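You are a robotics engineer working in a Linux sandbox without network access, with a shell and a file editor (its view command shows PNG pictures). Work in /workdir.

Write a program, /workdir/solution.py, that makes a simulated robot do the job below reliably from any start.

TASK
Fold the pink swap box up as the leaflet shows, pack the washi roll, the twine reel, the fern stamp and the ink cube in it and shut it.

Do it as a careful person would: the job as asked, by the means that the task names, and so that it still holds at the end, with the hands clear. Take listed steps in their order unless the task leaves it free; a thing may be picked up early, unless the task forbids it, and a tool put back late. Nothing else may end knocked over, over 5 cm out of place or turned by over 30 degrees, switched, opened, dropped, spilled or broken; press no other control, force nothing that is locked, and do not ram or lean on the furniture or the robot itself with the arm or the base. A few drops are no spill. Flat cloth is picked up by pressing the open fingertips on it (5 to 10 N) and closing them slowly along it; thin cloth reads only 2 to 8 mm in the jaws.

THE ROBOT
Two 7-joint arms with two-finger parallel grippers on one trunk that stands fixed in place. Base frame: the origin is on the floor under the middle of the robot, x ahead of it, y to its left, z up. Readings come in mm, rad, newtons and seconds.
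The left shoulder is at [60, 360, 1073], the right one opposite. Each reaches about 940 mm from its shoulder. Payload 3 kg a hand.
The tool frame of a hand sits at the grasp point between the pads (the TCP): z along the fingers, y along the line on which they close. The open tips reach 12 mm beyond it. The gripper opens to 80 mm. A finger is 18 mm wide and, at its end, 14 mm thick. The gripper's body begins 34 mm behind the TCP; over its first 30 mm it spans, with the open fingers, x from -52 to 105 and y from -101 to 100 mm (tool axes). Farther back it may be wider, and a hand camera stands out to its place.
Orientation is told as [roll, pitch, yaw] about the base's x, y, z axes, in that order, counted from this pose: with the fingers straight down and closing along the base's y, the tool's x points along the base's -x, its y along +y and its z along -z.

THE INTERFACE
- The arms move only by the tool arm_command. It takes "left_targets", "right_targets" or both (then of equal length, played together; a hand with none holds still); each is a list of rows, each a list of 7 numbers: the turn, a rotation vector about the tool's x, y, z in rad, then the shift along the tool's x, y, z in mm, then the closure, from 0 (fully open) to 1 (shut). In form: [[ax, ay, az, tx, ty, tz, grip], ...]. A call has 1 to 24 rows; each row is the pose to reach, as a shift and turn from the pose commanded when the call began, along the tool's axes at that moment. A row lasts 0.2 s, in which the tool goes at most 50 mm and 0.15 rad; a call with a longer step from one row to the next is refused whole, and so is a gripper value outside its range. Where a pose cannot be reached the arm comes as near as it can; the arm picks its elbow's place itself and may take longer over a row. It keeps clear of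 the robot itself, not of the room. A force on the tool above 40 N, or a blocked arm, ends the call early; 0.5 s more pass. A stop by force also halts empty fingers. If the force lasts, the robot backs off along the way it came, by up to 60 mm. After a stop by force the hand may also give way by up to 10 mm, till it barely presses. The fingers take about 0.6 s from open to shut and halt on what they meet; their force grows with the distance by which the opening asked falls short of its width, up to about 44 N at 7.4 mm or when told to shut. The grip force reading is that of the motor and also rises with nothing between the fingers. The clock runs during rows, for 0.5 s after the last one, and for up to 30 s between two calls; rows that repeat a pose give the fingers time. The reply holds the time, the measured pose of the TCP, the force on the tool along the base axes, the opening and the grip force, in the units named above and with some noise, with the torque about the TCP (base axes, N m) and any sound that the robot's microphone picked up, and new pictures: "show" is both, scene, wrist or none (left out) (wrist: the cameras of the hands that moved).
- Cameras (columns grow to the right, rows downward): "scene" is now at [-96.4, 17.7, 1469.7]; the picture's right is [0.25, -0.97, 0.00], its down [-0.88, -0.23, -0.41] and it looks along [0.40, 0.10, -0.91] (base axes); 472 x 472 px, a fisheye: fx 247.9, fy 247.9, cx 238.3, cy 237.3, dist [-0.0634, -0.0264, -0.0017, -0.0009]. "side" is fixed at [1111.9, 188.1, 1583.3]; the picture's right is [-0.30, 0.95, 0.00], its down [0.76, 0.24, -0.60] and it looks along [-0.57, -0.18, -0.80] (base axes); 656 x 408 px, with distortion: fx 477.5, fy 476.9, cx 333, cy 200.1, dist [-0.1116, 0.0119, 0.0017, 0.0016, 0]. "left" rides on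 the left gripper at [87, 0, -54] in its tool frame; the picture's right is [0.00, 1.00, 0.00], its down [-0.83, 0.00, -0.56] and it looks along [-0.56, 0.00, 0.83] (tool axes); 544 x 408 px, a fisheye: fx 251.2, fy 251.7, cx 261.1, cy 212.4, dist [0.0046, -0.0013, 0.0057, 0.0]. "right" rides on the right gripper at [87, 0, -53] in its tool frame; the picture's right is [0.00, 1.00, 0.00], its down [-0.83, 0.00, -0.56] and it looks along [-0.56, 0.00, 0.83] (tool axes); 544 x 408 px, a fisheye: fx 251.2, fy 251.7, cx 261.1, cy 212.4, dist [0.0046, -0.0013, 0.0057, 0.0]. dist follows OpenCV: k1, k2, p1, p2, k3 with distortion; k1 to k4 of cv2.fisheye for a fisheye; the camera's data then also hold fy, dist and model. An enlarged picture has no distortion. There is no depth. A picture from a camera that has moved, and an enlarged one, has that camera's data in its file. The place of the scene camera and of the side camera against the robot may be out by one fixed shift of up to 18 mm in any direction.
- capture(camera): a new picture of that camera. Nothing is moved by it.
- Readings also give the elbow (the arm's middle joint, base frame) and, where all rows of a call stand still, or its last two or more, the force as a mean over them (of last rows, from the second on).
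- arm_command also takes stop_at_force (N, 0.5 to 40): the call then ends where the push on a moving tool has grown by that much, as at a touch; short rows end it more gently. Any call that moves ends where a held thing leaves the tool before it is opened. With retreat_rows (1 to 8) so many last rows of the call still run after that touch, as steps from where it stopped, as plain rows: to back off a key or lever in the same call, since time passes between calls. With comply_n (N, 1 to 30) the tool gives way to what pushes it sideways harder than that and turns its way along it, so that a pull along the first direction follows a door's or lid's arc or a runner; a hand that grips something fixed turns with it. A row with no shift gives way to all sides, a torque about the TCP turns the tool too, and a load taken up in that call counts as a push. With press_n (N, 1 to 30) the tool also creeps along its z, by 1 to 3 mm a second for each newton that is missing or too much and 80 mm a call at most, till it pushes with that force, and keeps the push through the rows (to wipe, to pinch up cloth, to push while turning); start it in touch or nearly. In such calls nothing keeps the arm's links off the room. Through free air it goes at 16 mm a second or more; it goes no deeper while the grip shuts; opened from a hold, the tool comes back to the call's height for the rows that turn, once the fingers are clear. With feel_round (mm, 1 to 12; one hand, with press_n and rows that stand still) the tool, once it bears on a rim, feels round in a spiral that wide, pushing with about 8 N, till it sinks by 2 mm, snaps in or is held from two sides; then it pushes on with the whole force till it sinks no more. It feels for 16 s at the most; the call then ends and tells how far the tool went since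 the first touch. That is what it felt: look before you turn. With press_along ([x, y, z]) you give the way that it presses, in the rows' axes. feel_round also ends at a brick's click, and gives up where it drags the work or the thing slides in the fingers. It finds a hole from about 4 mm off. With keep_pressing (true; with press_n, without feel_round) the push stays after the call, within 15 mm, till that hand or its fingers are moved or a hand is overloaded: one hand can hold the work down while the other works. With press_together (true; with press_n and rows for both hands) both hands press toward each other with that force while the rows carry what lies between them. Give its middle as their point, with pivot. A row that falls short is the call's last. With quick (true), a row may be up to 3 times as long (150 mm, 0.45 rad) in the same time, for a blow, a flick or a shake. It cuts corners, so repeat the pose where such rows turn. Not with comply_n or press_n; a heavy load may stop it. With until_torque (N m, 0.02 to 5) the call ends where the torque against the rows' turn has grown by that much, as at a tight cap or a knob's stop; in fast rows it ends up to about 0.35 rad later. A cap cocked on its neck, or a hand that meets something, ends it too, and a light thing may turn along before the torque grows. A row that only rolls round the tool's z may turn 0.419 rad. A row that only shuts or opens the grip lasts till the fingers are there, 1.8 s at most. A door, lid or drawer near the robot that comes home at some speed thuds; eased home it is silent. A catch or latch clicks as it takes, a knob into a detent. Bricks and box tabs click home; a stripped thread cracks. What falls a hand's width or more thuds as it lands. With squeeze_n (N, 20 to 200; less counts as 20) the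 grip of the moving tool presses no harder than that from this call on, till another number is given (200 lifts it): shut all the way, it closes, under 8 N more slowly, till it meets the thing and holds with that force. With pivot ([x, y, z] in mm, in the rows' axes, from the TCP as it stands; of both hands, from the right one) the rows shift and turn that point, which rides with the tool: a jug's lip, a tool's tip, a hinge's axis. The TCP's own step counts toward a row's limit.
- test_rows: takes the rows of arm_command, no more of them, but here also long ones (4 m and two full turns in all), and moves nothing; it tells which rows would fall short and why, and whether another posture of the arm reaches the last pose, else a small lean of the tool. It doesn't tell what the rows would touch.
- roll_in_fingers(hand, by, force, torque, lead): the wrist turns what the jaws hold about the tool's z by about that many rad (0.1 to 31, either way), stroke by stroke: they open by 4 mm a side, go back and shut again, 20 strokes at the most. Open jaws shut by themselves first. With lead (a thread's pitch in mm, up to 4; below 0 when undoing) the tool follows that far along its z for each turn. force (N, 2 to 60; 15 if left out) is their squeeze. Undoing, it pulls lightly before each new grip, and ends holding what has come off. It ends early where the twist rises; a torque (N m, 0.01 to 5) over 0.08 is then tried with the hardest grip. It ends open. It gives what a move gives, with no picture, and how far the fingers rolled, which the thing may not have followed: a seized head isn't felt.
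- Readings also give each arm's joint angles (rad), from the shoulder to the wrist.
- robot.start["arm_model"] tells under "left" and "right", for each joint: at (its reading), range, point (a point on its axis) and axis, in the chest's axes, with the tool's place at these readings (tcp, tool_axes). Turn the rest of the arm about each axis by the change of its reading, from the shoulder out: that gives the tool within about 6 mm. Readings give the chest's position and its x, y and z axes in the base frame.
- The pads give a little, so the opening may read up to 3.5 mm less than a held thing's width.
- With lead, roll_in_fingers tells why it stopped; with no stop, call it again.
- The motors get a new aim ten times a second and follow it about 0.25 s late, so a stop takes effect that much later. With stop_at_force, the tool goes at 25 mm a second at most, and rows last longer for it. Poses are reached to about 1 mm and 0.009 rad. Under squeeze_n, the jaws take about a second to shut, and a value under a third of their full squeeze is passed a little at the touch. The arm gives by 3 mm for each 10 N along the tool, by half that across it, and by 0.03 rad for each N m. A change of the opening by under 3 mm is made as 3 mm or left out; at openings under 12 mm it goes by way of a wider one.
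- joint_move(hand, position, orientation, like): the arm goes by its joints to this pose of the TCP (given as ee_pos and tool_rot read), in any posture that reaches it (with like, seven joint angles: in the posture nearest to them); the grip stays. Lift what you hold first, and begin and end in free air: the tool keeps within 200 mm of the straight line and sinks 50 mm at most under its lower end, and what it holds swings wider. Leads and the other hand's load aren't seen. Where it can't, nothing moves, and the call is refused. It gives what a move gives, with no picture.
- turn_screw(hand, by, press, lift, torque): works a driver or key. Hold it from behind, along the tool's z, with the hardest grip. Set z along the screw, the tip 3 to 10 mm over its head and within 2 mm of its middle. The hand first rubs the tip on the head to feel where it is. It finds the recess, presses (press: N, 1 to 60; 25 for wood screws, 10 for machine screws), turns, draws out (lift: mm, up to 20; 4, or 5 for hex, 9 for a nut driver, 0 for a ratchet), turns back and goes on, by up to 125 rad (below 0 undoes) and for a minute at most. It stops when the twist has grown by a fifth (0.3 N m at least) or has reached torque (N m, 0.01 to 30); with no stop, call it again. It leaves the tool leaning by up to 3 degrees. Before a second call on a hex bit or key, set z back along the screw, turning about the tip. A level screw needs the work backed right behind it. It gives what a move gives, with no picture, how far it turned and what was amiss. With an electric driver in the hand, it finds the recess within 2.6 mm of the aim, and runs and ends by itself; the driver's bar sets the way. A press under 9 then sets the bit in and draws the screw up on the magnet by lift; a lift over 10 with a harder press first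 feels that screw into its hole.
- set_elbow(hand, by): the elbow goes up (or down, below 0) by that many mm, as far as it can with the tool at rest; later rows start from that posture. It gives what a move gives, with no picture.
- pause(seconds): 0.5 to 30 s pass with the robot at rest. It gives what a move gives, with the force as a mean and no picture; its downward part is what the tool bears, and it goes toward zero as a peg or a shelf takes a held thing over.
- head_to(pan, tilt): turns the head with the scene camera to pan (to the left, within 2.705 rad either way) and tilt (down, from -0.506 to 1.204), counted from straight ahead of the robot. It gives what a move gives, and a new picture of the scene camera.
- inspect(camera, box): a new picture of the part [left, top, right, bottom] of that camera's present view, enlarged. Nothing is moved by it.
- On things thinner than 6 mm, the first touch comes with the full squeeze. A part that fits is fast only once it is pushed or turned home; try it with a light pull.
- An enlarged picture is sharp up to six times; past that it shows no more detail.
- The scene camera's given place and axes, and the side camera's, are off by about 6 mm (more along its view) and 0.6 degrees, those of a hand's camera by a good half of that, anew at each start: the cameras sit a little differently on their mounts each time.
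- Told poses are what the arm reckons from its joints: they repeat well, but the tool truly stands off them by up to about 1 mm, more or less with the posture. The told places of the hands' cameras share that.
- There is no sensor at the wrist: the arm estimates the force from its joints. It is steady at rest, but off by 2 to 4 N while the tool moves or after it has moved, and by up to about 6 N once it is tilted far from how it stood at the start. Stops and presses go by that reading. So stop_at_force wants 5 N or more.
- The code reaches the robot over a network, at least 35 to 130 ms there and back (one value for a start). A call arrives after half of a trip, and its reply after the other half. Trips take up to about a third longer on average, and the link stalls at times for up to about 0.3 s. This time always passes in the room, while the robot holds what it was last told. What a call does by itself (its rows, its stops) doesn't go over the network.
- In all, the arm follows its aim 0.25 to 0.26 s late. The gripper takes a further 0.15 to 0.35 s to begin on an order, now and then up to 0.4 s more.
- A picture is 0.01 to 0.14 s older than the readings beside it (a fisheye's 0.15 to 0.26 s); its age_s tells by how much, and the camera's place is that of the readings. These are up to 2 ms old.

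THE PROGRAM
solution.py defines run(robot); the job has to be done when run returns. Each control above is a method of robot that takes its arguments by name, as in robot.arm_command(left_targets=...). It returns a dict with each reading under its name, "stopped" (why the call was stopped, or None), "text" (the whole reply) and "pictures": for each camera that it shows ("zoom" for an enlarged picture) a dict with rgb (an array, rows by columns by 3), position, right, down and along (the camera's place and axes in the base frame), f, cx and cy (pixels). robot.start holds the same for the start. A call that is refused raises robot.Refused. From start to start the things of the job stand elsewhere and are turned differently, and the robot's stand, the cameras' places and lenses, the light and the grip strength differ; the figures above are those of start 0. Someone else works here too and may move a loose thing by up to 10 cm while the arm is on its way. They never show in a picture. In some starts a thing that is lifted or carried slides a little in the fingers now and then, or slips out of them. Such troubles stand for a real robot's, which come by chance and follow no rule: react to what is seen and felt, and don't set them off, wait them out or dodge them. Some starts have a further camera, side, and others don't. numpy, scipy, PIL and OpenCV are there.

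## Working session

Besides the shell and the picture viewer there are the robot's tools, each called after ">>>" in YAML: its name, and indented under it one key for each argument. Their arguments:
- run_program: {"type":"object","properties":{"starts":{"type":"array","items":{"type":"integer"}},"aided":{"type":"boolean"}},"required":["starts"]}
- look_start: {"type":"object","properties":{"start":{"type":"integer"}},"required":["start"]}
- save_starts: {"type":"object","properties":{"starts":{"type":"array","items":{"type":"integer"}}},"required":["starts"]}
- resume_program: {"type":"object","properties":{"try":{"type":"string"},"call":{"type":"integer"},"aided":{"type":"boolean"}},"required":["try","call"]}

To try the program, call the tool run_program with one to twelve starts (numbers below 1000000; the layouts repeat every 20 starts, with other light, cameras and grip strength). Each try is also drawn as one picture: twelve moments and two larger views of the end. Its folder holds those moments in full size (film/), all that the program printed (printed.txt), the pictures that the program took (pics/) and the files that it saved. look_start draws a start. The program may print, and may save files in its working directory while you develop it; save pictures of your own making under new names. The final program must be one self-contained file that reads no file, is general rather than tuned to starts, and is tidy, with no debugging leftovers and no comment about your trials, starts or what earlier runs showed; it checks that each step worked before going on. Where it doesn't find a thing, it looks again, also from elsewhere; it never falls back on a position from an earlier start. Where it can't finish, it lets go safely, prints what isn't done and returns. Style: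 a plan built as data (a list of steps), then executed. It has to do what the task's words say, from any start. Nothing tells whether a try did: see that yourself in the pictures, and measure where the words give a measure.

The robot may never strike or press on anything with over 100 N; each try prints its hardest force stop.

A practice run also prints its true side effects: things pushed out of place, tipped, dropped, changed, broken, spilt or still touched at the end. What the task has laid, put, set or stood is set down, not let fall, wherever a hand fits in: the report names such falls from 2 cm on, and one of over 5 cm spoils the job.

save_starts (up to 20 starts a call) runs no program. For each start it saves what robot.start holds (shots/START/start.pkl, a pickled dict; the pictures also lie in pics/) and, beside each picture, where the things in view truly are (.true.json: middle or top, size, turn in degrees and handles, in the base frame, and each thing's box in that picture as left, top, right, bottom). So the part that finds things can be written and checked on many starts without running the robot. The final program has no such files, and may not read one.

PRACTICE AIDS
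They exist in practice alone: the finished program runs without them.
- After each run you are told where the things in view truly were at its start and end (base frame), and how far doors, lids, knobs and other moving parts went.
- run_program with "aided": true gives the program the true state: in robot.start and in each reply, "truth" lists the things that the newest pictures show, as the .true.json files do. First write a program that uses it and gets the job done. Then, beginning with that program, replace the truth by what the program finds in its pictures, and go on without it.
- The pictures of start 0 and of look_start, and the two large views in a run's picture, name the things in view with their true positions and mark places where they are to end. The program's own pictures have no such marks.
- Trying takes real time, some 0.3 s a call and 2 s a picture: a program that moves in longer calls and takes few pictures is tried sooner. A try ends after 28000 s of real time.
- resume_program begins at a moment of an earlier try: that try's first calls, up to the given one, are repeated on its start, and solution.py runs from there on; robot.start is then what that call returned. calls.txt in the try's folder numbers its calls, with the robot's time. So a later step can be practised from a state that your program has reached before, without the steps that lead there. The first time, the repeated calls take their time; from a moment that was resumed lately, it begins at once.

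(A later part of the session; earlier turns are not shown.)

```bash
cd /workdir; cat /tmp/src_081/1_head.py /tmp/src_081/2_arms.py /tmp/src_081/3_model.py
```

```text
"""Folds the pink swap box as its leaflet shows, packs the four goods in it and shuts it.

Lengths are in mm and angles in degrees. Most places are given in the box frame: its origin lies on
the table under the middle of the box's floor, x points to the far side, y to the lid and z up.
"""
import re
from dataclasses import dataclass, field
from functools import partial
from itertools import product
from typing import Callable, NamedTuple, Optional

import cv2
import numpy as np
from scipy.ndimage import maximum_filter1d
from scipy.optimize import least_squares
from scipy.spatial.transform import Rotation

HANDS = ('left', 'right')
OTHER = {'left': 'right', 'right': 'left'}
UP = np.array([0.0, 0.0, 1.0])


class Trouble(Exception):
    """Something did not go as planned; the step may be tried again."""


def vec(*values):
    return np.array(values, float)


def sin(degrees):
    return np.sin(np.radians(degrees))


def cos(degrees):
    return np.cos(np.radians(degrees))


def turn(x=0.0, y=0.0, z=0.0):
    """The matrix of a rotation vector in degrees."""
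    return cv2.Rodrigues(np.radians(vec(x, y, z)))[0]


def wrap(angle, middle=0.0, period=360.0):
    """The like of the angle that lies nearest to the middle."""
    return (angle - middle + period / 2) % period + middle - period / 2


def span(first, last, step):
    """Evenly spaced values from first to last, no further apart than step."""
    return np.linspace(first, last, int(np.ceil(abs(last - first) / step - 1e-9)) + 1)


# ---------------------------------------------------------------------------------------------- arms

FINGERS_DOWN = np.diag([-1.0, 1.0, -1.0])
TIP = (0, 0, 12)                            # the end of the fingers, in tool axes
WRIST = 207.0                               # from the grasp point back to the wrist's joint
FINGER_WIDTH, FINGER_THICKNESS, FULL_OPENING = 18.0, 13.3, 80.0
SHOULDER = {'left': vec(60, 360), 'right': vec(60, -360)}
SHOULDER_HEIGHT, ARM_LENGTH, WRIST_OFFSET = 1073.0, 695.0, 88.0
MIDDLE_YAW = {'left': -45.0, 'right': 45.0}     # of the wrist's range, seen from the shoulder


def attitude(yaw, to_x=0.0, to_y=0.0):
    """Fingers down and turned by yaw, with the wrist leaning toward x and y by so many degrees."""
    return turn(-to_y, to_x, 0) @ turn(z=yaw) @ FINGERS_DOWN


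class Pose(NamedTuple):
    """A place of the tool in the base frame, and the jaws' opening (None keeps it)."""
    position: np.ndarray
    axes: np.ndarray
    width: Optional[float] = None

    def raised(self, by):
        return self._replace(position=self.position + by * UP)

    def shifted(self, x, y):
        return self._replace(position=self.position + (x, y, 0))

    def turned(self, rotation, about):
        return Pose(about + rotation @ (self.position - about), rotation @ self.axes, self.width)

    @property
    def tip(self):
        return self.position + self.axes @ TIP

    @property
    def yaw(self):
        return wrap(np.degrees(np.arctan2(-self.axes[1, 0], -self.axes[0, 0])), 90)


def reaches(hand, pose):
    """Whether the wrist of a hand that points down stays well within the arm's length."""
    wrist = pose.position - WRIST * pose.axes[:, 2]
    return np.hypot(np.linalg.norm(wrist[:2] - SHOULDER[hand]) - WRIST_OFFSET, wrist[2] - SHOULDER_HEIGHT) < ARM_LENGTH


class Arms:
    """Plays paths of base-frame poses on the robot and keeps its latest readings."""

    def __init__(self, robot):
        self.robot = robot
        self.reply = robot.start
        self.aim = {hand: self.measured(hand)._replace(width=self.opening(hand)) for hand in HANDS}
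        self.carrying = False
        self.clicks = 0

    def measured(self, hand):
        axes = Rotation.from_euler('xyz', self.reply[f'{hand}_tool_rot']).as_matrix() @ FINGERS_DOWN
        return Pose(vec(*self.reply[f'{hand}_ee_pos']), axes)

    def opening(self, hand):
        return min(max(self.reply[f'{hand}_width'], 0.0), FULL_OPENING)

    def force(self, hand):
        return vec(*self.reply[f'{hand}_contact_force'])

    def settle(self, hand):
        """Counts the next rows from where the hand really is."""
        self.aim[hand] = self.measured(hand)._replace(width=self.aim[hand].width)

    def elbow(self, hand):
        return vec(*self.reply[f'{hand}_elbow'])

    def pause(self, seconds):
        self.reply = self.robot.pause(seconds=seconds)

    @staticmethod
    def _numbers(hand, pose):
        """A pose as position, yaw, leans and opening, with the yaw inside the wrist's range."""
        back = -pose.axes[:, 2]
        lean = back[:2] * np.degrees(np.arccos(min(back[2], 1.0))) / max(np.hypot(*back[:2]), 1e-9)
        level = turn(lean[1], -lean[0], 0) @ pose.axes @ FINGERS_DOWN
        reach = pose.position[:2] - SHOULDER[hand]
        middle = MIDDLE_YAW[hand] + np.degrees(np.arctan2(reach[1], reach[0]))
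        yaw = wrap(np.degrees(np.arctan2(level[1, 0], level[0, 0])), middle)
        return vec(*pose.position, yaw, *lean, pose.width)

    def _rows(self, paths, step, swing):
        """Cuts the paths into rows of equal count, none longer than step and swing."""
        rows = {hand: [] for hand in paths}
        start = dict(self.aim)
        for poses in zip(*paths.values()):
            legs = {}
            for hand, pose in zip(paths, poses):
                pose = pose if pose.width is not None else pose._replace(width=start[hand].width)
                legs[hand] = self._numbers(hand, start[hand]), self._numbers(hand, pose)
                start[hand] = pose
            count = max(max(np.linalg.norm((b - a)[:3]) / step, np.linalg.norm((b - a)[3:6]) / swing)
                        for a, b in legs.values())
            for hand, (a, b) in legs.items():
                for n in np.linspace(a, b, max(1, int(np.ceil(count - 1e-6))) + 1)[1:]:
                    rows[hand].append(Pose(n[:3], attitude(*n[3:6]), n[6]))
        return rows

    def _target(self, hand, pose):
        now = self.aim[hand]
        rotation = Rotation.from_matrix(now.axes.T @ pose.axes).as_rotvec()
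        closure = np.clip(1 - pose.width / FULL_OPENING, 0, 1)
        return [float(v) for v in (*rotation, *now.axes.T @ (pose.position - now.position), closure)]

    def move(self, paths, step=45.0, swing=6.8, dwell=0, **options):
        """Plays a list of poses for each hand. Returns False where the touch asked for ended it."""
        rows = self._rows(paths, step, swing)
        rows = {hand: poses + poses[-1:] * dwell for hand, poses in rows.items()}
        while any(rows.values()):
            batch = {hand: poses[:24] for hand, poses in rows.items()}
            targets = {f'{hand}_targets': [self._target(hand, p) for p in batch[hand]] for hand in batch}
            try:
                self.reply = self.robot.arm_command(**targets, **options)
            except self.robot.Refused as refusal:
                raise Trouble(f'a move was refused: {refusal}') from refusal
            text, stopped = self.reply['text'], self.reply['stopped'] or ''
            self.clicks += sum(sounds.count('click') for sounds in re.findall(r'heard:.*', text))
            row = re.search(r'row (\d+)', stopped)
            played = int(row.group(1)) if row else 24
            short = 'out of reach' in text
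            for hand, poses in batch.items():
                self.aim[hand] = goal = poses[:played][-1]
                if stopped or short or 'press_n' in options:
                    self.settle(hand)
                if short and np.linalg.norm(self.aim[hand].position - goal.position) > 6:
                    raise Trouble('a pose is out of reach')
            if 'as much as' in stopped:
                return False
            if stopped and (self.carrying or 'left the tool' not in stopped):
                raise Trouble(stopped)
            rows = {hand: poses[played:] for hand, poses in rows.items()}
            if stopped:
                rows = self._rows(rows, step, swing)
        return True

    def go(self, hand, *poses, **options):
        return self.move({hand: poses}, **options)

    def jaws(self, hand, width, **options):
        self.go(hand, self.aim[hand]._replace(width=width), dwell=3, **options)

    def bear(self, hand, newtons, keep=True):
        """Pushes straight down with a force; with keep the push stays while the other hand works."""
        way = [float(v) for v in -UP @ self.aim[hand].axes]
        self.go(hand, self.aim[hand], dwell=6, press_n=newtons, press_along=way, keep_pressing=keep)

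    def rise(self, hand, height):
        """Goes straight up until the fingertips are at that height, if they are lower."""
        if height > self.aim[hand].tip[2] + 1:
            self.go(hand, self.aim[hand].raised(height - self.aim[hand].tip[2]), step=30, dwell=1)
            self.settle(hand)

    def swing_elbow(self, hand, to=0.0, slack=0.12):
        """Turns the upper arm to an angle in rad, outward from over the arm, and rights a wrist that has flipped."""
        heading, lift, swing, elbow, roll, bend, spin = self.reply[f'{hand}_joint angles']
        flipped = abs(roll) > 2.0
        if abs(swing - to) < slack and not flipped:
            return
        wrist = (0, 0.7, spin + roll) if flipped else (roll, bend, spin)
        like = [float(v) for v in (heading + swing - to, lift * np.cos(swing), to, elbow, *wrist)]
        position = self.measured(hand).position + 60 * UP * flipped
        try:
            self.reply = self.robot.joint_move(hand=hand, position=position.tolist(), like=like,
                                               orientation=list(self.reply[f'{hand}_tool_rot']))
        except self.robot.Refused:
            return
        self.settle(hand)

    def fly(self, hand, pose, height, **options):
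        """Goes to a pose by way of free air: up to the height, across, and straight down."""
        self.rise(hand, height)
        above = pose.raised(max(0.0, height - pose.tip[2]))
        self.go(hand, above, dwell=1)
        self.swing_elbow(hand, slack=1.1)
        if above.position[2] > pose.position[2] + 1:
            self.go(hand, pose, dwell=1, **options)
        self.settle(hand)


# ---------------------------------------------------------------------------------------------- the box

CARD = 2.8
FLOOR_X, FLOOR_Y = 74.0, 79.0               # from the middle to the creases round the floor
WALL, WALL_TOP = 43.5, 6.0
LID_X, LID_LENGTH = 70.0, 145.5
SIDE_WIDTH, WING_WIDTH, TUCK_WIDTH = 42.0, 33.5, 35.0
EAR_Y = 75.5
RIM = WALL + CARD                           # height of the standing walls
FRONT_MIDDLE = -FLOOR_Y + WALL_TOP / 2      # y of the middle of the double front wall


class Panel(NamedTuple):
    """A part of the flat blank; it folds up about the line from hinge along axis."""
    parent: Optional[str]
    hinge: tuple
    axis: tuple
    outline: tuple


def both_halves(*points):
    return points + tuple((-x, y) for x, y in reversed(points))


def build_panels():
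    panels = {
        'floor': Panel(None, (0, 0), (1, 0), both_halves((74, -79), (74, 79))),
        'front wall': Panel('floor', (0, -79), (-1, 0), both_halves((75, -122), (75, -79))),
        'wall top': Panel('front wall', (0, -122), (-1, 0), both_halves((71, -128), (71, -122))),
        'inner wall': Panel('wall top', (0, -128), (-1, 0), both_halves(
            (22, -167.7), (24, -170.5), (57, -170.5), (59, -167.7), (68, -167.7), (70.7, -128))),
        'back wall': Panel('floor', (0, 79), (1, 0), both_halves((73, 79), (73, 122.5))),
        'lid': Panel('back wall', (0, 122.5), (1, 0), both_halves((70, 122.5), (70, 269.5))),
        'tuck': Panel('lid', (0, 269.5), (1, 0), both_halves((65, 269.5), (52.5, 304))),
    }
    far = {
        'side': Panel('floor', (74, 0), (0, -1), ((74, -75), (116, -75), (116, 76), (74, 76))),
        'front ear': Panel('{} side', (0, -75), (-1, 0),
                           ((77, -75), (77, -129.3), (104.3, -129.3), (114, -110.5), (114, -75))),
        'back ear': Panel('{} side', (0, 76), (1, 0),
                          ((77, 76), (114, 76), (114, 107), (104, 126.3), (77, 126.3))),
        'wing': Panel('lid', (70, 0), (0, -1), ((70, 130), (76, 131.5), (82, 135.5), (89, 143), (96, 153.5),
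                                                (103.5, 167), (103.5, 249.5), (70, 262.5))),
    }
    for name, p in far.items():
        for side, s in (('far', 1), ('near', -1)):
            panels[f'{side} {name}'] = Panel(p.parent.format(side), (s * p.hinge[0], p.hinge[1]),
                                             (p.axis[0], s * p.axis[1]),
                                             tuple((s * x, y) for x, y in p.outline[::s]))
    return panels


PANELS = build_panels()


class Looks(NamedTuple):
    """Colours as the logarithms of red, green and blue, counted from those of the tray."""
    side: tuple
    top: tuple
    marks: tuple = ()                       # ellipses on the top: half axes, turn and colour
    underside: Optional[tuple] = None       # where it is unlike the top


class Item(NamedTuple):
    """One of the goods: its size and looks, and where and with which yaw of the hand it is set in the box."""
    name: str
    length: float
    width: float                            # the size that the jaws close on
    height: float
    period: float                           # the least turn that leaves it as it was; 0 for a round thing
    looks: Looks
    slot: tuple
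    slot_yaw: float

    def ways_to_lie(self):
        """The item as it may lie after a fall, each with the height of its foot: upright, perched or tipped over."""
        side, underside = self.looks.side, self.looks.underside
        ways = [(self, FOOT), (self, RIM / 2), (self, RIM)]
        ways.append((self._replace(width=self.height, height=self.width, period=180, looks=Looks(side, side)), FOOT))
        if underside:
            ways.append((self._replace(looks=Looks(side, underside)), FOOT))
        return ways


WHITE, GREY = (0.05, 0.08, 0.05), (-0.8, -0.8, -0.8)
BOX_PINK, RUBBER_RED = (-0.15, -0.6, -0.45), (-0.55, -1.4, -1.45)
ITEMS = (
    Item('washi roll', 45, 45, 20, 0,
         Looks((-1.4, -0.8, -0.8), (-0.7, -0.2, -0.15), ((16, 16, 0, WHITE), (14, 14, 0, GREY))), (-28, 37), 155),
    Item('twine reel', 36, 36, 30, 0,
         Looks((-0.7, -1.4, -1.35), (0.0, -0.2, -0.48)), (29, 38), 25),
    Item('fern stamp', 47.5, 33.5, 22, 180,
         Looks((-0.55, -0.8, -1.1), (0.16, 0.05, -0.18), ((22, 6.5, 31, (-0.4, -0.5, -0.7)),), RUBBER_RED),
         (29, -23), 180),
    Item('ink cube', 33, 33, 21, 90,
         Looks((-0.9, -1.2, -1.4), (-0.58, -0.9, -1.15), ((13.5, 13.5, 0, WHITE),), (-0.9, -1.2, -1.4)),
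         (-30, -23), 180),
)
FOOT = 3.5                                  # the goods stand about this high: on the tray or on the card
TRAY_RIM = 12.0
TRAY_HALF, GOODS_HALF = 85.0, 40.0          # from the tray's middle to its rim and to the rows of goods


class Spot(NamedTuple):
    """Where and how an item stands: the middle of its foot in the base frame, its turn, and its shape as it lies."""
    foot: np.ndarray
    yaw: float
    shape: Item
```

```bash
cd /workdir; cat /tmp/src_081/4a_view.py /tmp/src_081/4c_goods.py
```

```text
# ---------------------------------------------------------------------------------------------- pictures

def read(image, pixels):
    """The image's values at sub-pixel places; NaN outside it."""
    flat = pixels.reshape(-1, pixels.shape[-2], 2).astype(np.float32)
    values = cv2.remap(image, flat, None, cv2.INTER_LINEAR, borderValue=(np.nan,) * 4)
    return values.reshape(pixels.shape[:-1] + image.shape[2:])


def gripper_blinds(tool):
    """Outlines of what an open gripper hides from its own camera."""
    return [tool.position + np.array([(10, y, z) for y in span(y0, y1, 10)]
                                     + [(10, y, -60) for y in span(y1, y0, 10)]) @ tool.axes.T
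            for y0, y1, z in ((-95, -30, 17), (30, 95, 17), (-250, 250, -27))]


def arm_blinds(tool, elbow, picture):
    """Discs that cover a hand and its forearm in a picture from afar."""
    balls = [(tool.position + tool.axes @ point, radius) for point, radius in (
        ((0, -46, -12), 30), ((0, 46, -12), 30), ((0, -60, -70), 55), ((0, 60, -70), 55), ((80, 0, -65), 45),
        ((0, 0, -80), 65), ((0, 0, -130), 65), ((0, 0, -170), 70))]
    wrist = tool.position - WRIST * tool.axes[:, 2]
    balls += [(point, 85) for point in np.linspace(wrist, elbow, 12)]
    ring = np.outer(cos(span(0, 360, 20)), picture['right']) + np.outer(sin(span(0, 360, 20)), picture['down'])
    return [point + radius * ring for point, radius in balls]


class View:
    """A picture and its camera.

    The mount is a shift and a turn that correct the camera's told place. The blinds outline what the robot hides.
    """

    def __init__(self, picture, camera, mount, blinds=()):
        self.camera, self.picture = camera, picture
        self.told_axes = np.array([picture[axis] for axis in ('right', 'down', 'along')], float)
        self.remount(mount)
        self.rgb = picture['rgb'].astype(np.float32)
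        self.hidden = hidden = self._unlit() | (self.cover(blinds) > 0)
        red, green, blue = cv2.split(self.rgb)
        light, chroma = red + green + blue, red + blue - 2 * green
        lit = ~hidden & (light > np.median(light[~hidden]) * 0.6)
        chroma -= light * np.percentile(chroma[lit] / light[lit], 35)
        self.pink = np.clip(cv2.GaussianBlur(chroma / (light + 60), (0, 0), 0.8) / 0.06 - 1.2, -1, 1) * ~hidden
        self.chroma = np.where(hidden, np.nan, cv2.GaussianBlur(chroma, (0, 0), 0.6)).astype(np.float32)
        self.shade = np.where(hidden, np.nan, cv2.GaussianBlur(np.log(light + 40), (0, 0), 0.6)).astype(np.float32)
        self.rgb[hidden] = np.nan

    def remount(self, mount):
        self.position = vec(*self.picture['position']) + mount[:3] @ self.told_axes
        self.axes = turn(*mount[3:]) @ self.told_axes

    def _unlit(self):
        """The pixels that lie outside the lens's circle."""
        dark = (cv2.blur(self.rgb.max(axis=2), (5, 5)) < 12).astype(np.uint8)
        rows, columns = np.indices(dark.shape)
        off_axis = np.hypot(columns - self.picture['cx'], rows - self.picture['cy']) / self.picture['f']
        return (cv2.dilate(dark, np.ones((11, 11))) > 0) & (off_axis > 0.85)

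    def project(self, points):
        local = (points - self.position) @ self.axes.T
        aside = np.hypot(local[..., 0], local[..., 1]) + 1e-9
        angle = np.arctan2(aside, local[..., 2])
        if self.picture.get('model') == 'fisheye':
            bent = angle * np.polyval([*self.picture['dist'][3::-1], 1], np.minimum(angle, 1.3) ** 2)
        else:
            bent = np.tan(np.minimum(angle, 1.3))
        focal = self.picture['f'], self.picture.get('fy', self.picture['f'])
        middle = self.picture['cx'], self.picture['cy']
        return local[..., :2] * (bent / aside)[..., None] * focal + middle

    def cover(self, outlines):
        """A mask of the pixels inside any of these outlines."""
        mask = np.zeros(self.rgb.shape[:2], np.uint8)
        for outline in outlines:
            cv2.fillPoly(mask, [np.round(self.project(outline) * 16).astype(np.int32)], 1, shift=4)
        return mask

    def from_above(self, image, middle, half, step=1.0):
        """What the image shows of a level square round a point; rows run along y, columns along x."""
        x, y = np.meshgrid(*[np.arange(-half, half + step / 2, step)] * 2)
        return read(image, self.project(middle + np.dstack((x, y, 0 * x))))


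# ---------------------------------------------------------------------------------------------- the box in pictures

FLAT_ORIGIN = vec(120, 175)


def draw_flat_blank():
    """The number of the panel, counted from 1, at each millimetre of the flat blank."""
    flat = np.zeros((484, 241), np.uint8)
    for number, panel in enumerate(PANELS.values(), 1):
        cv2.fillPoly(flat, [np.round(np.array(panel.outline) + FLAT_ORIGIN).astype(np.int32)], number)
    return flat


def trace_rims():
    """Points along the panels' outlines: their panel, place and outward direction on the flat blank."""
    rows = []
    for number, panel in enumerate(PANELS.values()):
        corners = np.array(panel.outline, float)
        sense = np.sign(cv2.contourArea(corners.astype(np.float32), True))
        for a, b in zip(corners, np.roll(corners, -1, axis=0)):
            count = max(1, round(np.linalg.norm(b - a) / 5))
            outward = sense * vec(b[1] - a[1], a[0] - b[0]) / np.linalg.norm(b - a)
            rows += [(number, *a + (b - a) * (k + 0.5) / count, 0, *outward, 0) for k in range(count)]
    rows = np.array(rows)
    return rows[:, 0].astype(int), rows[:, 1:4], rows[:, 4:]


FLAT_BLANK = draw_flat_blank()
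RIM_PANEL, RIM_POINT, RIM_OUTWARD = trace_rims()
CREASES = list(PANELS)[1:]


def is_cut(panel, point, outward):
    """Whether the outline is a cut edge at this point, and not a crease."""
    name = list(PANELS)[panel]
    column, row = np.round((point + 1.8 * outward)[:2] + FLAT_ORIGIN).astype(int)
    beyond = list(PANELS)[FLAT_BLANK[row, column] - 1] if FLAT_BLANK[row, column] else ''
    return not beyond or name != PANELS[beyond].parent and beyond != PANELS[name].parent


RIM_IS_CUT = np.array([is_cut(*rim) for rim in zip(RIM_PANEL, RIM_POINT, RIM_OUTWARD)])


class Shape:
    """The box at a state: x, y and yaw of its floor, then the angles of its creases."""

    def __init__(self, state, table):
        frames = {'floor': (turn(z=state[2]), vec(*state[:2], table + CARD / 2))}
        for name, angle in zip(CREASES, state[3:]):
            panel = PANELS[name]
            axes, origin = frames[panel.parent]
            folded = axes @ turn(*vec(*panel.axis) * angle)
            frames[name] = folded, origin + (axes - folded)[:, :2] @ panel.hinge
        self.axes, self.origins = map(np.array, zip(*frames.values()))
        angles = dict(zip(CREASES, state[3:]))
        self.covered = np.array([name.endswith('ear') and angles[name.split()[1] + ' wall'] > 75
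                                 for name in PANELS])[RIM_PANEL]
        self.outward = np.einsum('nij,nj->ni', self.axes[RIM_PANEL], RIM_OUTWARD)
        self.middle_rim = np.einsum('nij,nj->ni', self.axes[RIM_PANEL], RIM_POINT) + self.origins[RIM_PANEL]

    def rim(self, view):
        """The outlines of the pink: the faces turned to the camera, and the cuts along the flutes."""
        normals = self.axes[:, :, 2]
        facing = np.tanh(((view.position - self.origins) * normals).sum(axis=1) / 10)
        cut_shown = np.clip(((view.position - self.middle_rim) * self.outward).sum(axis=1) / 10, 0, 1)
        depth = CARD * (0.5 - cut_shown * RIM_IS_CUT * RIM_OUTWARD[:, 1] ** 2)
        return self.middle_rim + (normals * facing[:, None])[RIM_PANEL] * depth[:, None]

    def cover(self, view):
        return view.cover(np.split(self.rim(view), np.flatnonzero(np.diff(RIM_PANEL)) + 1))

    def first_hit(self, view, points):
        """How far before each point its line of sight first meets card; -inf where it meets none."""
        eye = np.einsum('pji,pj->pi', self.axes, view.position - self.origins)[:, None]
        rays = (points - view.position) @ self.axes
        share = -eye[..., 2] / (rays[..., 2] + 1e-9)
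        spot = np.clip(eye[..., :2] + share[..., None] * rays[..., :2] + FLAT_ORIGIN + 0.5,
                       0, vec(*FLAT_BLANK.shape[::-1]) - 1).astype(int)
        met = (FLAT_BLANK[spot[..., 1], spot[..., 0]] == np.arange(1, len(PANELS) + 1)[:, None]) & (share > 0)
        return (1 - np.where(met, share, np.inf).min(axis=0)) * np.linalg.norm(points - view.position, axis=1)

    def edges(self, view):
        """The rim as the camera sees it."""
        rim = self.rim(view)
        along = np.cross(self.axes[RIM_PANEL, :, 2], self.outward)
        sight = (rim - view.position) / np.linalg.norm(rim - view.position, axis=1, keepdims=True)
        across = np.cross(along, sight)
        across *= np.sign((across * self.outward).sum(axis=1, keepdims=True)) / np.linalg.norm(
            across, axis=1, keepdims=True)
        pixels = view.project(rim)
        tangent, beyond = view.project(rim + along) - pixels, view.project(rim + across) - pixels
        normal = tangent[:, ::-1] * (1, -1)
        normal *= np.sign((normal * beyond).sum(axis=1, keepdims=True)) / np.linalg.norm(normal, axis=1, keepdims=True)
        face_on = abs((self.axes[RIM_PANEL, :, 2] * sight).sum(axis=1)) > 0.12
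        seen = (self.first_hit(view, rim) < 3) & face_on & ~self.covered
        skyline = seen & np.isinf(self.first_hit(view, rim + 3.5 * across))
        cut_shown = seen & RIM_IS_CUT & ((self.outward * sight).sum(axis=1) < -0.45)
        return Edges(pixels, normal, np.linalg.norm(tangent, axis=1), seen & RIM_IS_CUT, skyline, cut_shown)


class Edges(NamedTuple):
    pixels: np.ndarray
    normal: np.ndarray                      # in the picture, away from the panel
    scale: np.ndarray                       # pixels for each millimetre along the edge
    cut: np.ndarray                         # a cut edge that nothing hides
    skyline: np.ndarray                     # an edge with no card behind it
    cut_shown: np.ndarray                   # a cut edge whose grey flutes face the camera

    def profiles(self, image, which, offsets):
        return read(image, self.pixels[which, None] + offsets[:, None] * self.normal[which, None])


def overlap(views, shape):
    """Pink pixels less other pixels under the shape."""
    return sum(float((view.pink * shape.cover(view)).sum()) for view in views)


def likeness(views, shape):
    """The overlap, plus a reward where a cut edge inside the outline lies on an edge of the picture."""
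    total = overlap(views, shape)
    for view in views:
        edges = shape.edges(view)
        which = edges.cut & ~edges.skyline
        if which.any():
            inner, on, outer = edges.profiles(view.chroma, which, vec(-1.3, 0.8, 3)).T
            step = np.diff(edges.profiles(view.shade, which, vec(-1.5, 1.8)))[:, 0]
            flutes = (np.minimum(inner, outer) - on) / (inner + 20) / 0.08
            evidence = np.clip(np.maximum(flutes, abs(step) / 0.2), 0, 1) - 0.35
            total += 15 * np.nansum(evidence * edges.scale[which])
    return total


def climb(score, state, moves):
    """Takes whichever of the moves raises the score, until none does."""
    best, improved = score(state), True
    while improved:
        improved = False
        for move in moves:
            for way in (move, -move):
                while (value := score(state + way)) > best:
                    state, best, improved = state + way, value, True
    return state


def match_edges(view, shape, reach):
    """Looks across each edge of the shape for the place where the pink ends."""
    edges = shape.edges(view)
    which = np.flatnonzero(edges.skyline | edges.cut_shown)
    offsets = np.arange(-reach - 1.5, reach + 1.6, 0.5)
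    chroma = edges.profiles(view.chroma, which, offsets)
    fall = np.nan_to_num(chroma[:, :-4] - chroma[:, 4:])
    best = fall[:, 1:-1].argmax(axis=1) + 1
    before, peak, after = (fall[np.arange(len(best)), best + k] for k in (-1, 0, 1))
    found = np.isfinite(chroma).all(axis=1) & (peak > np.maximum(before, after)) & (
        peak > np.where(edges.skyline[which], 0.25, 0.12) * np.maximum(np.nan_to_num(chroma).max(axis=1), 50))
    offset = offsets[best + 2] + 0.25 * (before - after) / np.minimum(before - 2 * peak + after, -1e-6)
    normal = edges.normal[which]
    share = found.sum() / max(np.isfinite(chroma).all(axis=1).sum(), 40)
    return which[found], normal[found], ((edges.pixels[which] * normal).sum(axis=1) + offset)[found], share


def fit_edges(views, start, spread, build, reaches=(7, 4, 2.5, 2)):
    """Refines the numbers from which build makes a shape. Returns them, and the share of edges that fit."""
    numbers = start
    for reach in reaches:
        shape = build(numbers)
        matches = [match_edges(view, shape, reach) for view in views]

        def misfit(steps):
            shape = build(start + steps * spread)
            off = np.concatenate([(view.project(shape.rim(view)[which]) * normal).sum(axis=1) - place
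                                  for view, (which, normal, place, _) in zip(views, matches)])
            soft = reach / 4
            return np.concatenate((np.sign(off) * soft * np.sqrt(np.log1p((off / soft) ** 2)), steps))

        numbers = start + least_squares(misfit, (numbers - start) / spread, diff_step=None, max_nfev=8).x * spread
    build(numbers)
    return numbers, [match[3] for match in matches]


# ---------------------------------------------------------------------------------------------- the goods in pictures

TINTS = np.array([[2.5, -2.5, 0], [0, -2.5, 2.5], [1 / 3, 1 / 3, 1 / 3]], np.float32).T
TEMPLATE_HALF = 54


def distance_to(item, yaw, points):
    """How far points that are counted from an item's middle lie outside its outline."""
    if not item.period:
        return np.linalg.norm(points, axis=-1) - item.width / 2
    return (abs(points @ turn(z=yaw)[:2, :2]) - (item.length / 2, item.width / 2)).max(axis=-1)


def paint_item(item, yaw, step, ground, eye):
    """An item and a margin of ground as seen from eye, drawn on the plane of its top, and their mask."""
    points = np.dstack(np.meshgrid(*[np.arange(-TEMPLATE_HALF, TEMPLATE_HALF + step / 2, step)] * 2))
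    body = np.min([distance_to(item, yaw, points + (points - eye[:2]) * depth / eye[2])
                   for depth in span(0, item.height, 4)], axis=0)
    layers = [(body + 1, item.looks.side), (distance_to(item, yaw, points), item.looks.top)]
    for a, b, angle, colour in item.looks.marks:
        layers.append((b * (np.linalg.norm(points @ turn(z=yaw + angle)[:2, :2] / (a, b), axis=2) - 1), colour))
    picture = np.zeros(3) + ground
    for distance, colour in layers:
        picture = picture + np.clip(0.5 - distance / 2, 0, 1)[..., None] * (colour - picture)
    return (picture @ TINTS).astype(np.float32), (body < 5).astype(np.float32)


def match_item(view, item, top, half, step, yaws, ground):
    """The best fit of an item round a point at the height of its top: its score up to 1, place and yaw."""
    image = np.log(view.from_above(view.rgb, top, half + TEMPLATE_HALF, step) + 20) @ TINTS
    unseen = np.isnan(image[..., 0])
    image[unseen] = 0
    best = -1.0, top, 0.0

    def sums(values, weights):
        return cv2.matchTemplate(values.astype(np.float32), weights, cv2.TM_CCORR)

    for yaw in yaws:
        template, mask = paint_item(item, yaw, step, ground, view.position - top)
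        mask /= mask.sum()
        template -= np.tensordot(mask, template)
        variance = sums((image ** 2).sum(axis=2), mask) - sum(sums(image[..., k], mask) ** 2 for k in range(3))
        score = 2 * sums(image, template * mask[..., None]) / (variance + np.tensordot(mask, template ** 2).sum())
        score[sums(unseen, mask) > 0.08] = -1
        _, value, _, spot = cv2.minMaxLoc(score)
        if value > best[0]:
            best = value, top + vec(*vec(*spot) * step - half, 0), yaw
    return best


def find_item(view, item, level, middle, half, ground_at):
    """Where an item stands on a level, within about half of a point, and the score of that fit."""
    tiles = np.arange(-(half // 64), half // 64 + 1) * 64
    tops = [vec(middle[0] + x, middle[1] + y, level + item.height) for x in tiles for y in tiles]
    yaws = np.arange(0, item.period or 1, 15)
    _, top, yaw = max((match_item(view, item, top, 36, 2, yaws, ground_at(top)) for top in tops),
                      key=lambda fit: fit[0])
    yaws = yaw + span(-12, 12, 1.5) if item.period else yaws
    score, top, yaw = match_item(view, item, top, 5, 0.5, yaws, ground_at(top))
    return score, Spot(top - item.height * UP, yaw, item)
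```

```bash
cd /workdir; cat /tmp/src_081/4b_sight.py /tmp/src_081/6_plan.py
```

```text
def search_blank(views, table, middle, half, step):
    """The x, y and yaw at which the flat blank covers most pink, and the share of it that is pink."""
    middle = vec(*middle[:2], table + CARD)
    tops = np.array([view.from_above(np.where(view.hidden, np.nan, view.pink), middle, half, step) for view in views])
    pink = (np.nansum(tops, axis=0) / np.maximum(np.isfinite(tops).sum(axis=0), 1)).astype(np.float32)
    grid = np.arange(-round(312 / step), round(312 / step) + 1) * step
    best = (-1.0, None)
    for yaw in span(-60, 60, step / 2):
        flat = np.dstack(np.meshgrid(grid, grid)) @ turn(z=yaw)[:2, :2] + FLAT_ORIGIN
        mask = np.minimum(cv2.remap(FLAT_BLANK, flat.astype(np.float32), None, cv2.INTER_NEAREST), 1)
        _, share, _, spot = cv2.minMaxLoc(cv2.filter2D(pink, -1, mask / mask.sum(), borderType=cv2.BORDER_CONSTANT))
        if share > best[0]:
            best = share, vec(*middle[:2] + vec(*spot) * step - half, yaw)
    return best[::-1]


def track_box(views, table, guesses, loose):
    """The state of the box that explains the pictures best, and the share of its edges that fit."""
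    unit = np.eye(len(guesses[0]))
    creases = [3 + CREASES.index(name) for name in loose]

    def moves(mm, degrees=0):
        shifts = [unit[0] * mm, unit[1] * mm, unit[2] * mm / 3, (unit[2] + unit[0]) * mm / 3]
        bends = [unit[k] for k in creases] + [unit[k] - unit[k + 1] for k in creases if k + 1 in creases]
        return shifts + [bend * degrees for bend in bends if degrees]

    def rough(state):
        return overlap(views, Shape(state, table))

    def fine(state):
        doubt = min(np.minimum(abs(state - guess)[creases], 30).sum() for guess in guesses)
        return likeness(views, Shape(state, table)) - 3 * doubt

    def scan(score, state, step):
        for k in creases:
            trials = [state + unit[k] * (angle - state[k]) for angle in span(-36, 135, step)]
            state = max([state] + trials, key=score)
        return state

    def approach(guess):
        state = climb(rough, guess, moves(18) + moves(6) + moves(2))
        return climb(fine, scan(fine, state, 9), moves(2, 5))

    state = max(map(approach, guesses), key=fine)
    state = climb(fine, scan(fine, state, 4.5), moves(1, 2))
    spread = np.r_[3, 3, 1, np.full(len(CREASES), 1.0)]
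    spread[creases] = 3
    state, shares = fit_edges(views, state, spread, lambda numbers: Shape(numbers, table), (3, 2))
    return state, np.median(shares)


def find_edge(views, table, place):
    """A point and the yaw of the table's near edge: the line of strongest colour step before the blank."""
    half = 330
    middle, offsets = vec(place[0] - 250, place[1] - 40, table), np.arange(-half, half + 1)
    total, count = np.zeros((2, len(offsets), len(offsets)), np.float32)
    for view in views:
        top = np.log(view.from_above(view.rgb, middle, half) + 20)
        step = np.tanh(2 * np.linalg.norm(np.roll(top, -2, axis=1) - np.roll(top, 2, axis=1), axis=2))
        card = cv2.dilate((view.from_above(view.pink, middle, half) > 0).astype(np.uint8), np.ones((11, 11)))
        usable = np.isfinite(step) & (card == 0) & (middle[0] + offsets < view.position[0] - 10)
        total += np.where(usable, step, 0)
        count += usable
    best = 0.0, None, None
    for yaw in span(-12, 12, 0.25):
        shear = np.array([[1, np.tan(np.radians(yaw)), -half * np.tan(np.radians(yaw))], [0, 1, 0]])
        sums, counts = (cv2.warpAffine(image, shear, image.shape).sum(axis=0) for image in (total, count))
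        line = np.convolve(sums / (counts + 150), (1, 2, 3, 2, 1), 'same') / 9 * (abs(offsets) < 160)
        if line.max() > best[0]:
            best = line.max(), middle[:2] + (offsets[line.argmax()], 0), yaw
    if best[0] < 0.25:
        raise Trouble("the table's edge is not to be seen")
    return best[1:]


# ---------------------------------------------------------------------------------------------- what is known

CAMERAS = HANDS + ('scene',)
USUAL_TABLE_HEIGHT = 750.0                  # only where the search begins
GOOD_MATCH = 0.62                           # of an item with its looks
FAIR_MATCH = 0.42                           # enough where the item is known to be; it may lean or stand in shade
GOOD_SHARE = 0.4                            # of the box's edges found in a picture


class Sight:
    """What the cameras have told of the table, the box and the goods."""

    def __init__(self, robot, arms):
        self.robot, self.arms = robot, arms
        self.mounts = dict.fromkeys(CAMERAS, np.zeros(6))
        self.window = None                  # the part of the scene camera's picture that is enlarged
        self.last_scene = None
        self.table = USUAL_TABLE_HEIGHT
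        self.edge_point = self.edge_yaw = self.tray_end = None
        self.place = None                   # x, y and yaw of the box's floor
        self.doubted_place = np.full(3, np.nan)
        self.angles = dict.fromkeys(CREASES, 0.0)
        self.spots = {}
        self.fallen = set()                 # the goods that may no longer stand upright

    def edge_at(self, y):
        return self.edge_point[0] - (y - self.edge_point[1]) * np.tan(np.radians(self.edge_yaw))

    def in_box_frame(self, points):
        return (points[..., :2] - self.place[:2]) @ turn(z=self.place[2])[:2, :2]

    def ground_at(self, point):
        return BOX_PINK if np.all(abs(self.in_box_frame(point)) < (FLOOR_X, FLOOR_Y)) else (0, 0, 0)

    def shift_box(self, place):
        """Takes the box to be at a new place, and with it what stands in it."""
        for name, spot in self.spots.items():
            local = self.in_box_frame(spot.foot)
            if np.all(abs(local) < (FLOOR_X, FLOOR_Y)):
                foot = vec(*place[:2] + turn(z=place[2])[:2, :2] @ local, spot.foot[2])
                self.spots[name] = Spot(foot, spot.yaw + place[2] - self.place[2], spot.shape)
        self.place = place

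    def view(self, camera):
        if camera in HANDS:
            picture = self.robot.capture(camera=camera)['pictures'][camera]
            blinds = gripper_blinds(self.arms.measured(camera))
        else:
            picture = self.robot.inspect(camera=camera, box=self.window)['pictures']['zoom']
            blinds = [disc for hand in HANDS
                      for disc in arm_blinds(self.arms.measured(hand), self.arms.elbow(hand), picture)]
        return View(picture, camera, self.mounts[camera], blinds)

    def spot_blank(self):
        """Finds the blank roughly, turning the head as needed, and picks the window round the work."""
        for pan, tilt in ((0.2, 0.95), (0.7, 0.95), (-0.4, 0.95), (0.2, 0.6)):
            view = View(self.robot.head_to(pan=pan, tilt=tilt)['pictures']['scene'], 'scene', np.zeros(6))
            place, share = search_blank([view], self.table, (650, 0), 700, 5)
            if share > 0.2:
                break
        else:
            raise Trouble('the pink blank is not to be seen')
        self.place = place
        corners = view.project(np.array([(place[0] + x, y, self.table) for x in (-290, 170)
                                         for y in (min(place[1], 60) - 200, max(place[1], 200) + 340)]))
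        self.window = [int(v) for corner in (corners.min(axis=0), corners.max(axis=0))
                       for v in np.clip(corner, 0, view.rgb.shape[1::-1])]

    def calibrate(self, views, table_is_felt=False):
        """Fits the blank's place, the table's height and the cameras' mounts to views of the flat blank."""
        def build(numbers):
            self.mounts = dict(zip(CAMERAS, numbers[4:].reshape(-1, 6)))
            for view in views:
                view.remount(self.mounts[view.camera])
            return Shape(np.r_[numbers[:3], np.zeros(len(CREASES))], numbers[3])

        numbers = np.r_[self.place, self.table, np.zeros(6 * len(CAMERAS))]
        spread = np.r_[20, 20, 10, 0.01 if table_is_felt else 20, [3, 3, 3, 0.4, 0.4, 0.4] * 2, 12, 12, 12, 1, 1, 1]
        close = [view for view in views if view.camera in HANDS]
        if not table_is_felt:
            numbers[:3], _ = search_blank(close, self.table, self.place, 450, 3)
        unit = np.eye(len(numbers))
        moves = [unit[k] * size for size in (6, 2) for k in range(3 if table_is_felt else 4)]
        numbers = climb(lambda trial: overlap(close, build(trial)), numbers, moves)
        moves = [unit[k] * size for size in (6, 2) for k in (-6, -5, -4)]
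        numbers = climb(lambda trial: overlap([v for v in views if v not in close], build(trial)), numbers, moves)
        numbers, shares = fit_edges(views, numbers, spread, build)
        if min(shares) < GOOD_SHARE:
            raise Trouble('the pictures do not agree on where the blank lies')
        self.place, self.table = numbers[:3], numbers[3]
        self.last_scene = views[-1]

    def find_box(self, loose, expected):
        """Updates the box's place and the loose creases, given the angles aimed at. Returns whether it is seen."""
        views = [self.view(camera) for camera in CAMERAS]
        guesses = [np.r_[self.place, list(angles.values())] for angles in (self.angles, self.angles | expected)]
        state, share = track_box(views, self.table, guesses, loose)
        if share < GOOD_SHARE:
            return False
        self.shift_box(state[:3])
        self.angles = dict(zip(CREASES, state[3:]))
        self.true_scene_camera(views, state)
        return True

    def true_scene_camera(self, views, state):
        """Trues the scene camera a little further; the box's raised walls tell more than the flat blank does."""
        def build(numbers):
            self.last_scene.remount(numbers[:6])
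            return Shape(numbers[6:], self.table)

        self.last_scene = views[-1]
        spread = np.r_[2, 2, 2, 0.2, 0.2, 0.2, 3, 3, 1, np.ones(len(CREASES))]
        numbers, _ = fit_edges(views, np.r_[self.mounts['scene'], state], spread, build, (5, 3))
        self.mounts['scene'] = numbers[:6]

    def check_box_stayed(self):
        """Makes sure that no pink has turned up beside the box, unless a full look has answered that doubt."""
        if np.allclose(self.place, self.doubted_place, atol=4):
            return
        before, now = self.last_scene, self.view('scene')
        box = Shape(np.r_[self.place, list(self.angles.values())], self.table).cover(now)
        known = cv2.dilate(box | (before.pink > -0.3) | before.hidden, np.ones((9, 9)))
        beside = cv2.dilate(box, np.ones((81, 81))) > known
        if cv2.erode((beside & (now.pink > 0.6)).astype(np.uint8), np.ones((2, 2))).sum() > 200:
            self.doubted_place = self.place.copy()
            raise Trouble('the box seems to have been moved')

    def find_goods(self, view, items, middle, half, least=GOOD_MATCH):
        """Notes where these items stand, as far as the view shows them. Returns the names of those found."""
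        found = set()
        for item in items:
            ways = item.ways_to_lie() if item.name in self.fallen else [(item, FOOT)]
            fits = [find_item(view, shape, self.table + foot, middle, half, self.ground_at) for shape, foot in ways]
            last_shape = self.spots[item.name].shape if item.name in self.spots else item
            for score, spot in sorted(fits, key=lambda fit: -fit[0]):
                known = {name for name, there in self.spots.items() if np.linalg.norm(there.foot - spot.foot) < 12}
                likely = spot.shape == last_shape and known <= {item.name}
                if score > GOOD_MATCH or likely and score > (FAIR_MATCH if known else least):
                    self.spots[item.name] = spot
                    found.add(item.name)
                    break
        return found

# ---------------------------------------------------------------------------------------------- the plan

@dataclass(frozen=True)
class Step:
    """A piece of the work: it is tried until the look that follows it shows that it is done."""
    name: str
    act: Callable
    arguments: tuple = ()
    goal: dict = field(default_factory=dict)        # crease: its lowest, usual and highest angle when done
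    check: Callable = lambda job, *arguments: True  # what else has to hold
    also_moves: tuple = ()                          # further creases that the step may bend
    needs: Optional['Step'] = None                  # what is seen to before each try
    tries: int = 3
    then_look: bool = True

    def is_done(self, job):
        return (all(low <= job.angle[crease] <= high for crease, (low, _, high) in self.goal.items())
                and self.check(job, *self.arguments))


SIDES = ('far side', 'near side')
FAR_EARS, NEAR_EARS = ('far front ear', 'far back ear'), ('near front ear', 'near back ear')
FRONT_EARS, BACK_EARS = zip(FAR_EARS, NEAR_EARS)
WINGS = ('far wing', 'near wing')
LID = ('back wall', 'lid')
UPRIGHT, TURNED_IN = (74, 85, 120), (40, 55, 110)


def blank_at(station, slack=1.0):
    return Step('slide the blank into place', drag_blank, (station,), check=partial(Job.stands_at, slack=slack),
                tries=7)


def box_at(station, slack=1.0):
    return Step('slide the box into place', move_box, (station,), check=partial(Job.stands_at, slack=slack),
                also_moves=LID)


EARS_IN_REACH = Step('bring the back ears within reach', drag_blank, ('ears',), check=Job.within_reach, tries=5)
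STRIP_OVER_EDGE = Step("bring the front over the table's edge", drag_blank, ('blank',), check=Job.overhangs, tries=7)

PLAN = [
    Step('find the blank and the table', survey, check=Job.knows_table, then_look=False),
    Step('find the goods', find_tray, check=Job.knows_goods, tries=2),
    Step('fold the far side up', fold_flap, ('far side',), {'far side': UPRIGHT},
         also_moves=FAR_EARS, needs=blank_at('blank')),
    Step('fold the near side up', fold_flap, ('near side',), {'near side': UPRIGHT},
         also_moves=NEAR_EARS, needs=blank_at('blank', 3)),
    Step('fold the front ears in', fold_ears, ('front',), dict.fromkeys(FRONT_EARS, UPRIGHT),
         also_moves=SIDES, needs=blank_at('blank', 4)),
    Step('fold the back ears in', fold_ears, ('back',), dict.fromkeys(BACK_EARS, UPRIGHT),
         also_moves=SIDES, needs=EARS_IN_REACH),
    Step('square the sides', square_sides, (), dict.fromkeys(SIDES, (78, 85, 100)), needs=EARS_IN_REACH),
    Step('raise the front wall', raise_front_wall, (), {'front wall': (30, 49, 100), 'wall top': (-10, 42, 120)},
         check=Job.strip_is_creased, also_moves=('inner wall',), needs=STRIP_OVER_EDGE),
    Step('roll the front wall over', lock_front_wall, (), {'front wall': (45, 89, 120)},
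         check=Job.wall_is_rolled, also_moves=SIDES, tries=4),
    Step('press its tabs home', seat_front_wall, check=Job.tabs_are_home, tries=5),
    Step('raise the back wall', raise_back_wall, check=Job.back_is_creased, also_moves=LID, needs=box_at('lid')),
    Step('fold the far wing in', fold_flap, ('far wing',), {'far wing': TURNED_IN},
         also_moves=LID, needs=box_at('lid')),
    Step('fold the tuck in', fold_flap, ('tuck',), {'tuck': (76, 96, 135)}, also_moves=LID, needs=box_at('lid', 1.5)),
    Step('fold the near wing in', fold_flap, ('near wing',), {'near wing': TURNED_IN},
         also_moves=('tuck',) + LID, needs=box_at('wing', 1.5)),
    *(Step(f'pack the {item.name}', pack, (item,), check=Job.holds, needs=box_at('goods', 1.5), tries=6)
      for item in ITEMS),
    box_at('shutting'),
    Step('press the front wall level again', seat_front_wall, check=Job.tabs_are_home),
    Step('bring the lid over, wings inside', guide_wings_in, (),
         {'back wall': (78, 90, 100), 'lid': (50, 61, 100), **dict.fromkeys(WINGS, (72, 87, 135))}),
    Step('shut the lid, tuck inside', shut_lid, (), {'lid': (80, 91, 102), 'back wall': (82, 90, 100)},
         check=Job.lid_is_level),
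]


def carry_out(job, step):
    """Tries a step until it is done. Returns whether it is."""
    for attempt in range(step.tries):
        if step.is_done(job) or step.needs and not carry_out(job, step.needs):
            break
        job.attempt = attempt
        try:
            step.act(job, *step.arguments)
        except Trouble as trouble:
            print(f'Trouble in "{step.name}": {trouble}')
            job.let_go()
        if step.then_look:
            job.look((*step.goal, *step.also_moves), {crease: usual for crease, (_, usual, _) in step.goal.items()})
    return step.is_done(job)


def run(robot):
    job, remaining = Job(robot), list(PLAN)
    try:
        while remaining and carry_out(job, remaining[0]):
            remaining.pop(0)
    except (Trouble, robot.Refused) as trouble:
        print(f'Cannot go on: {trouble}')
        job.let_go()
    if remaining:
        print('Not done: ' + '; '.join(step.name for step in remaining))
    else:
        print('The box is folded, packed and shut.')
```

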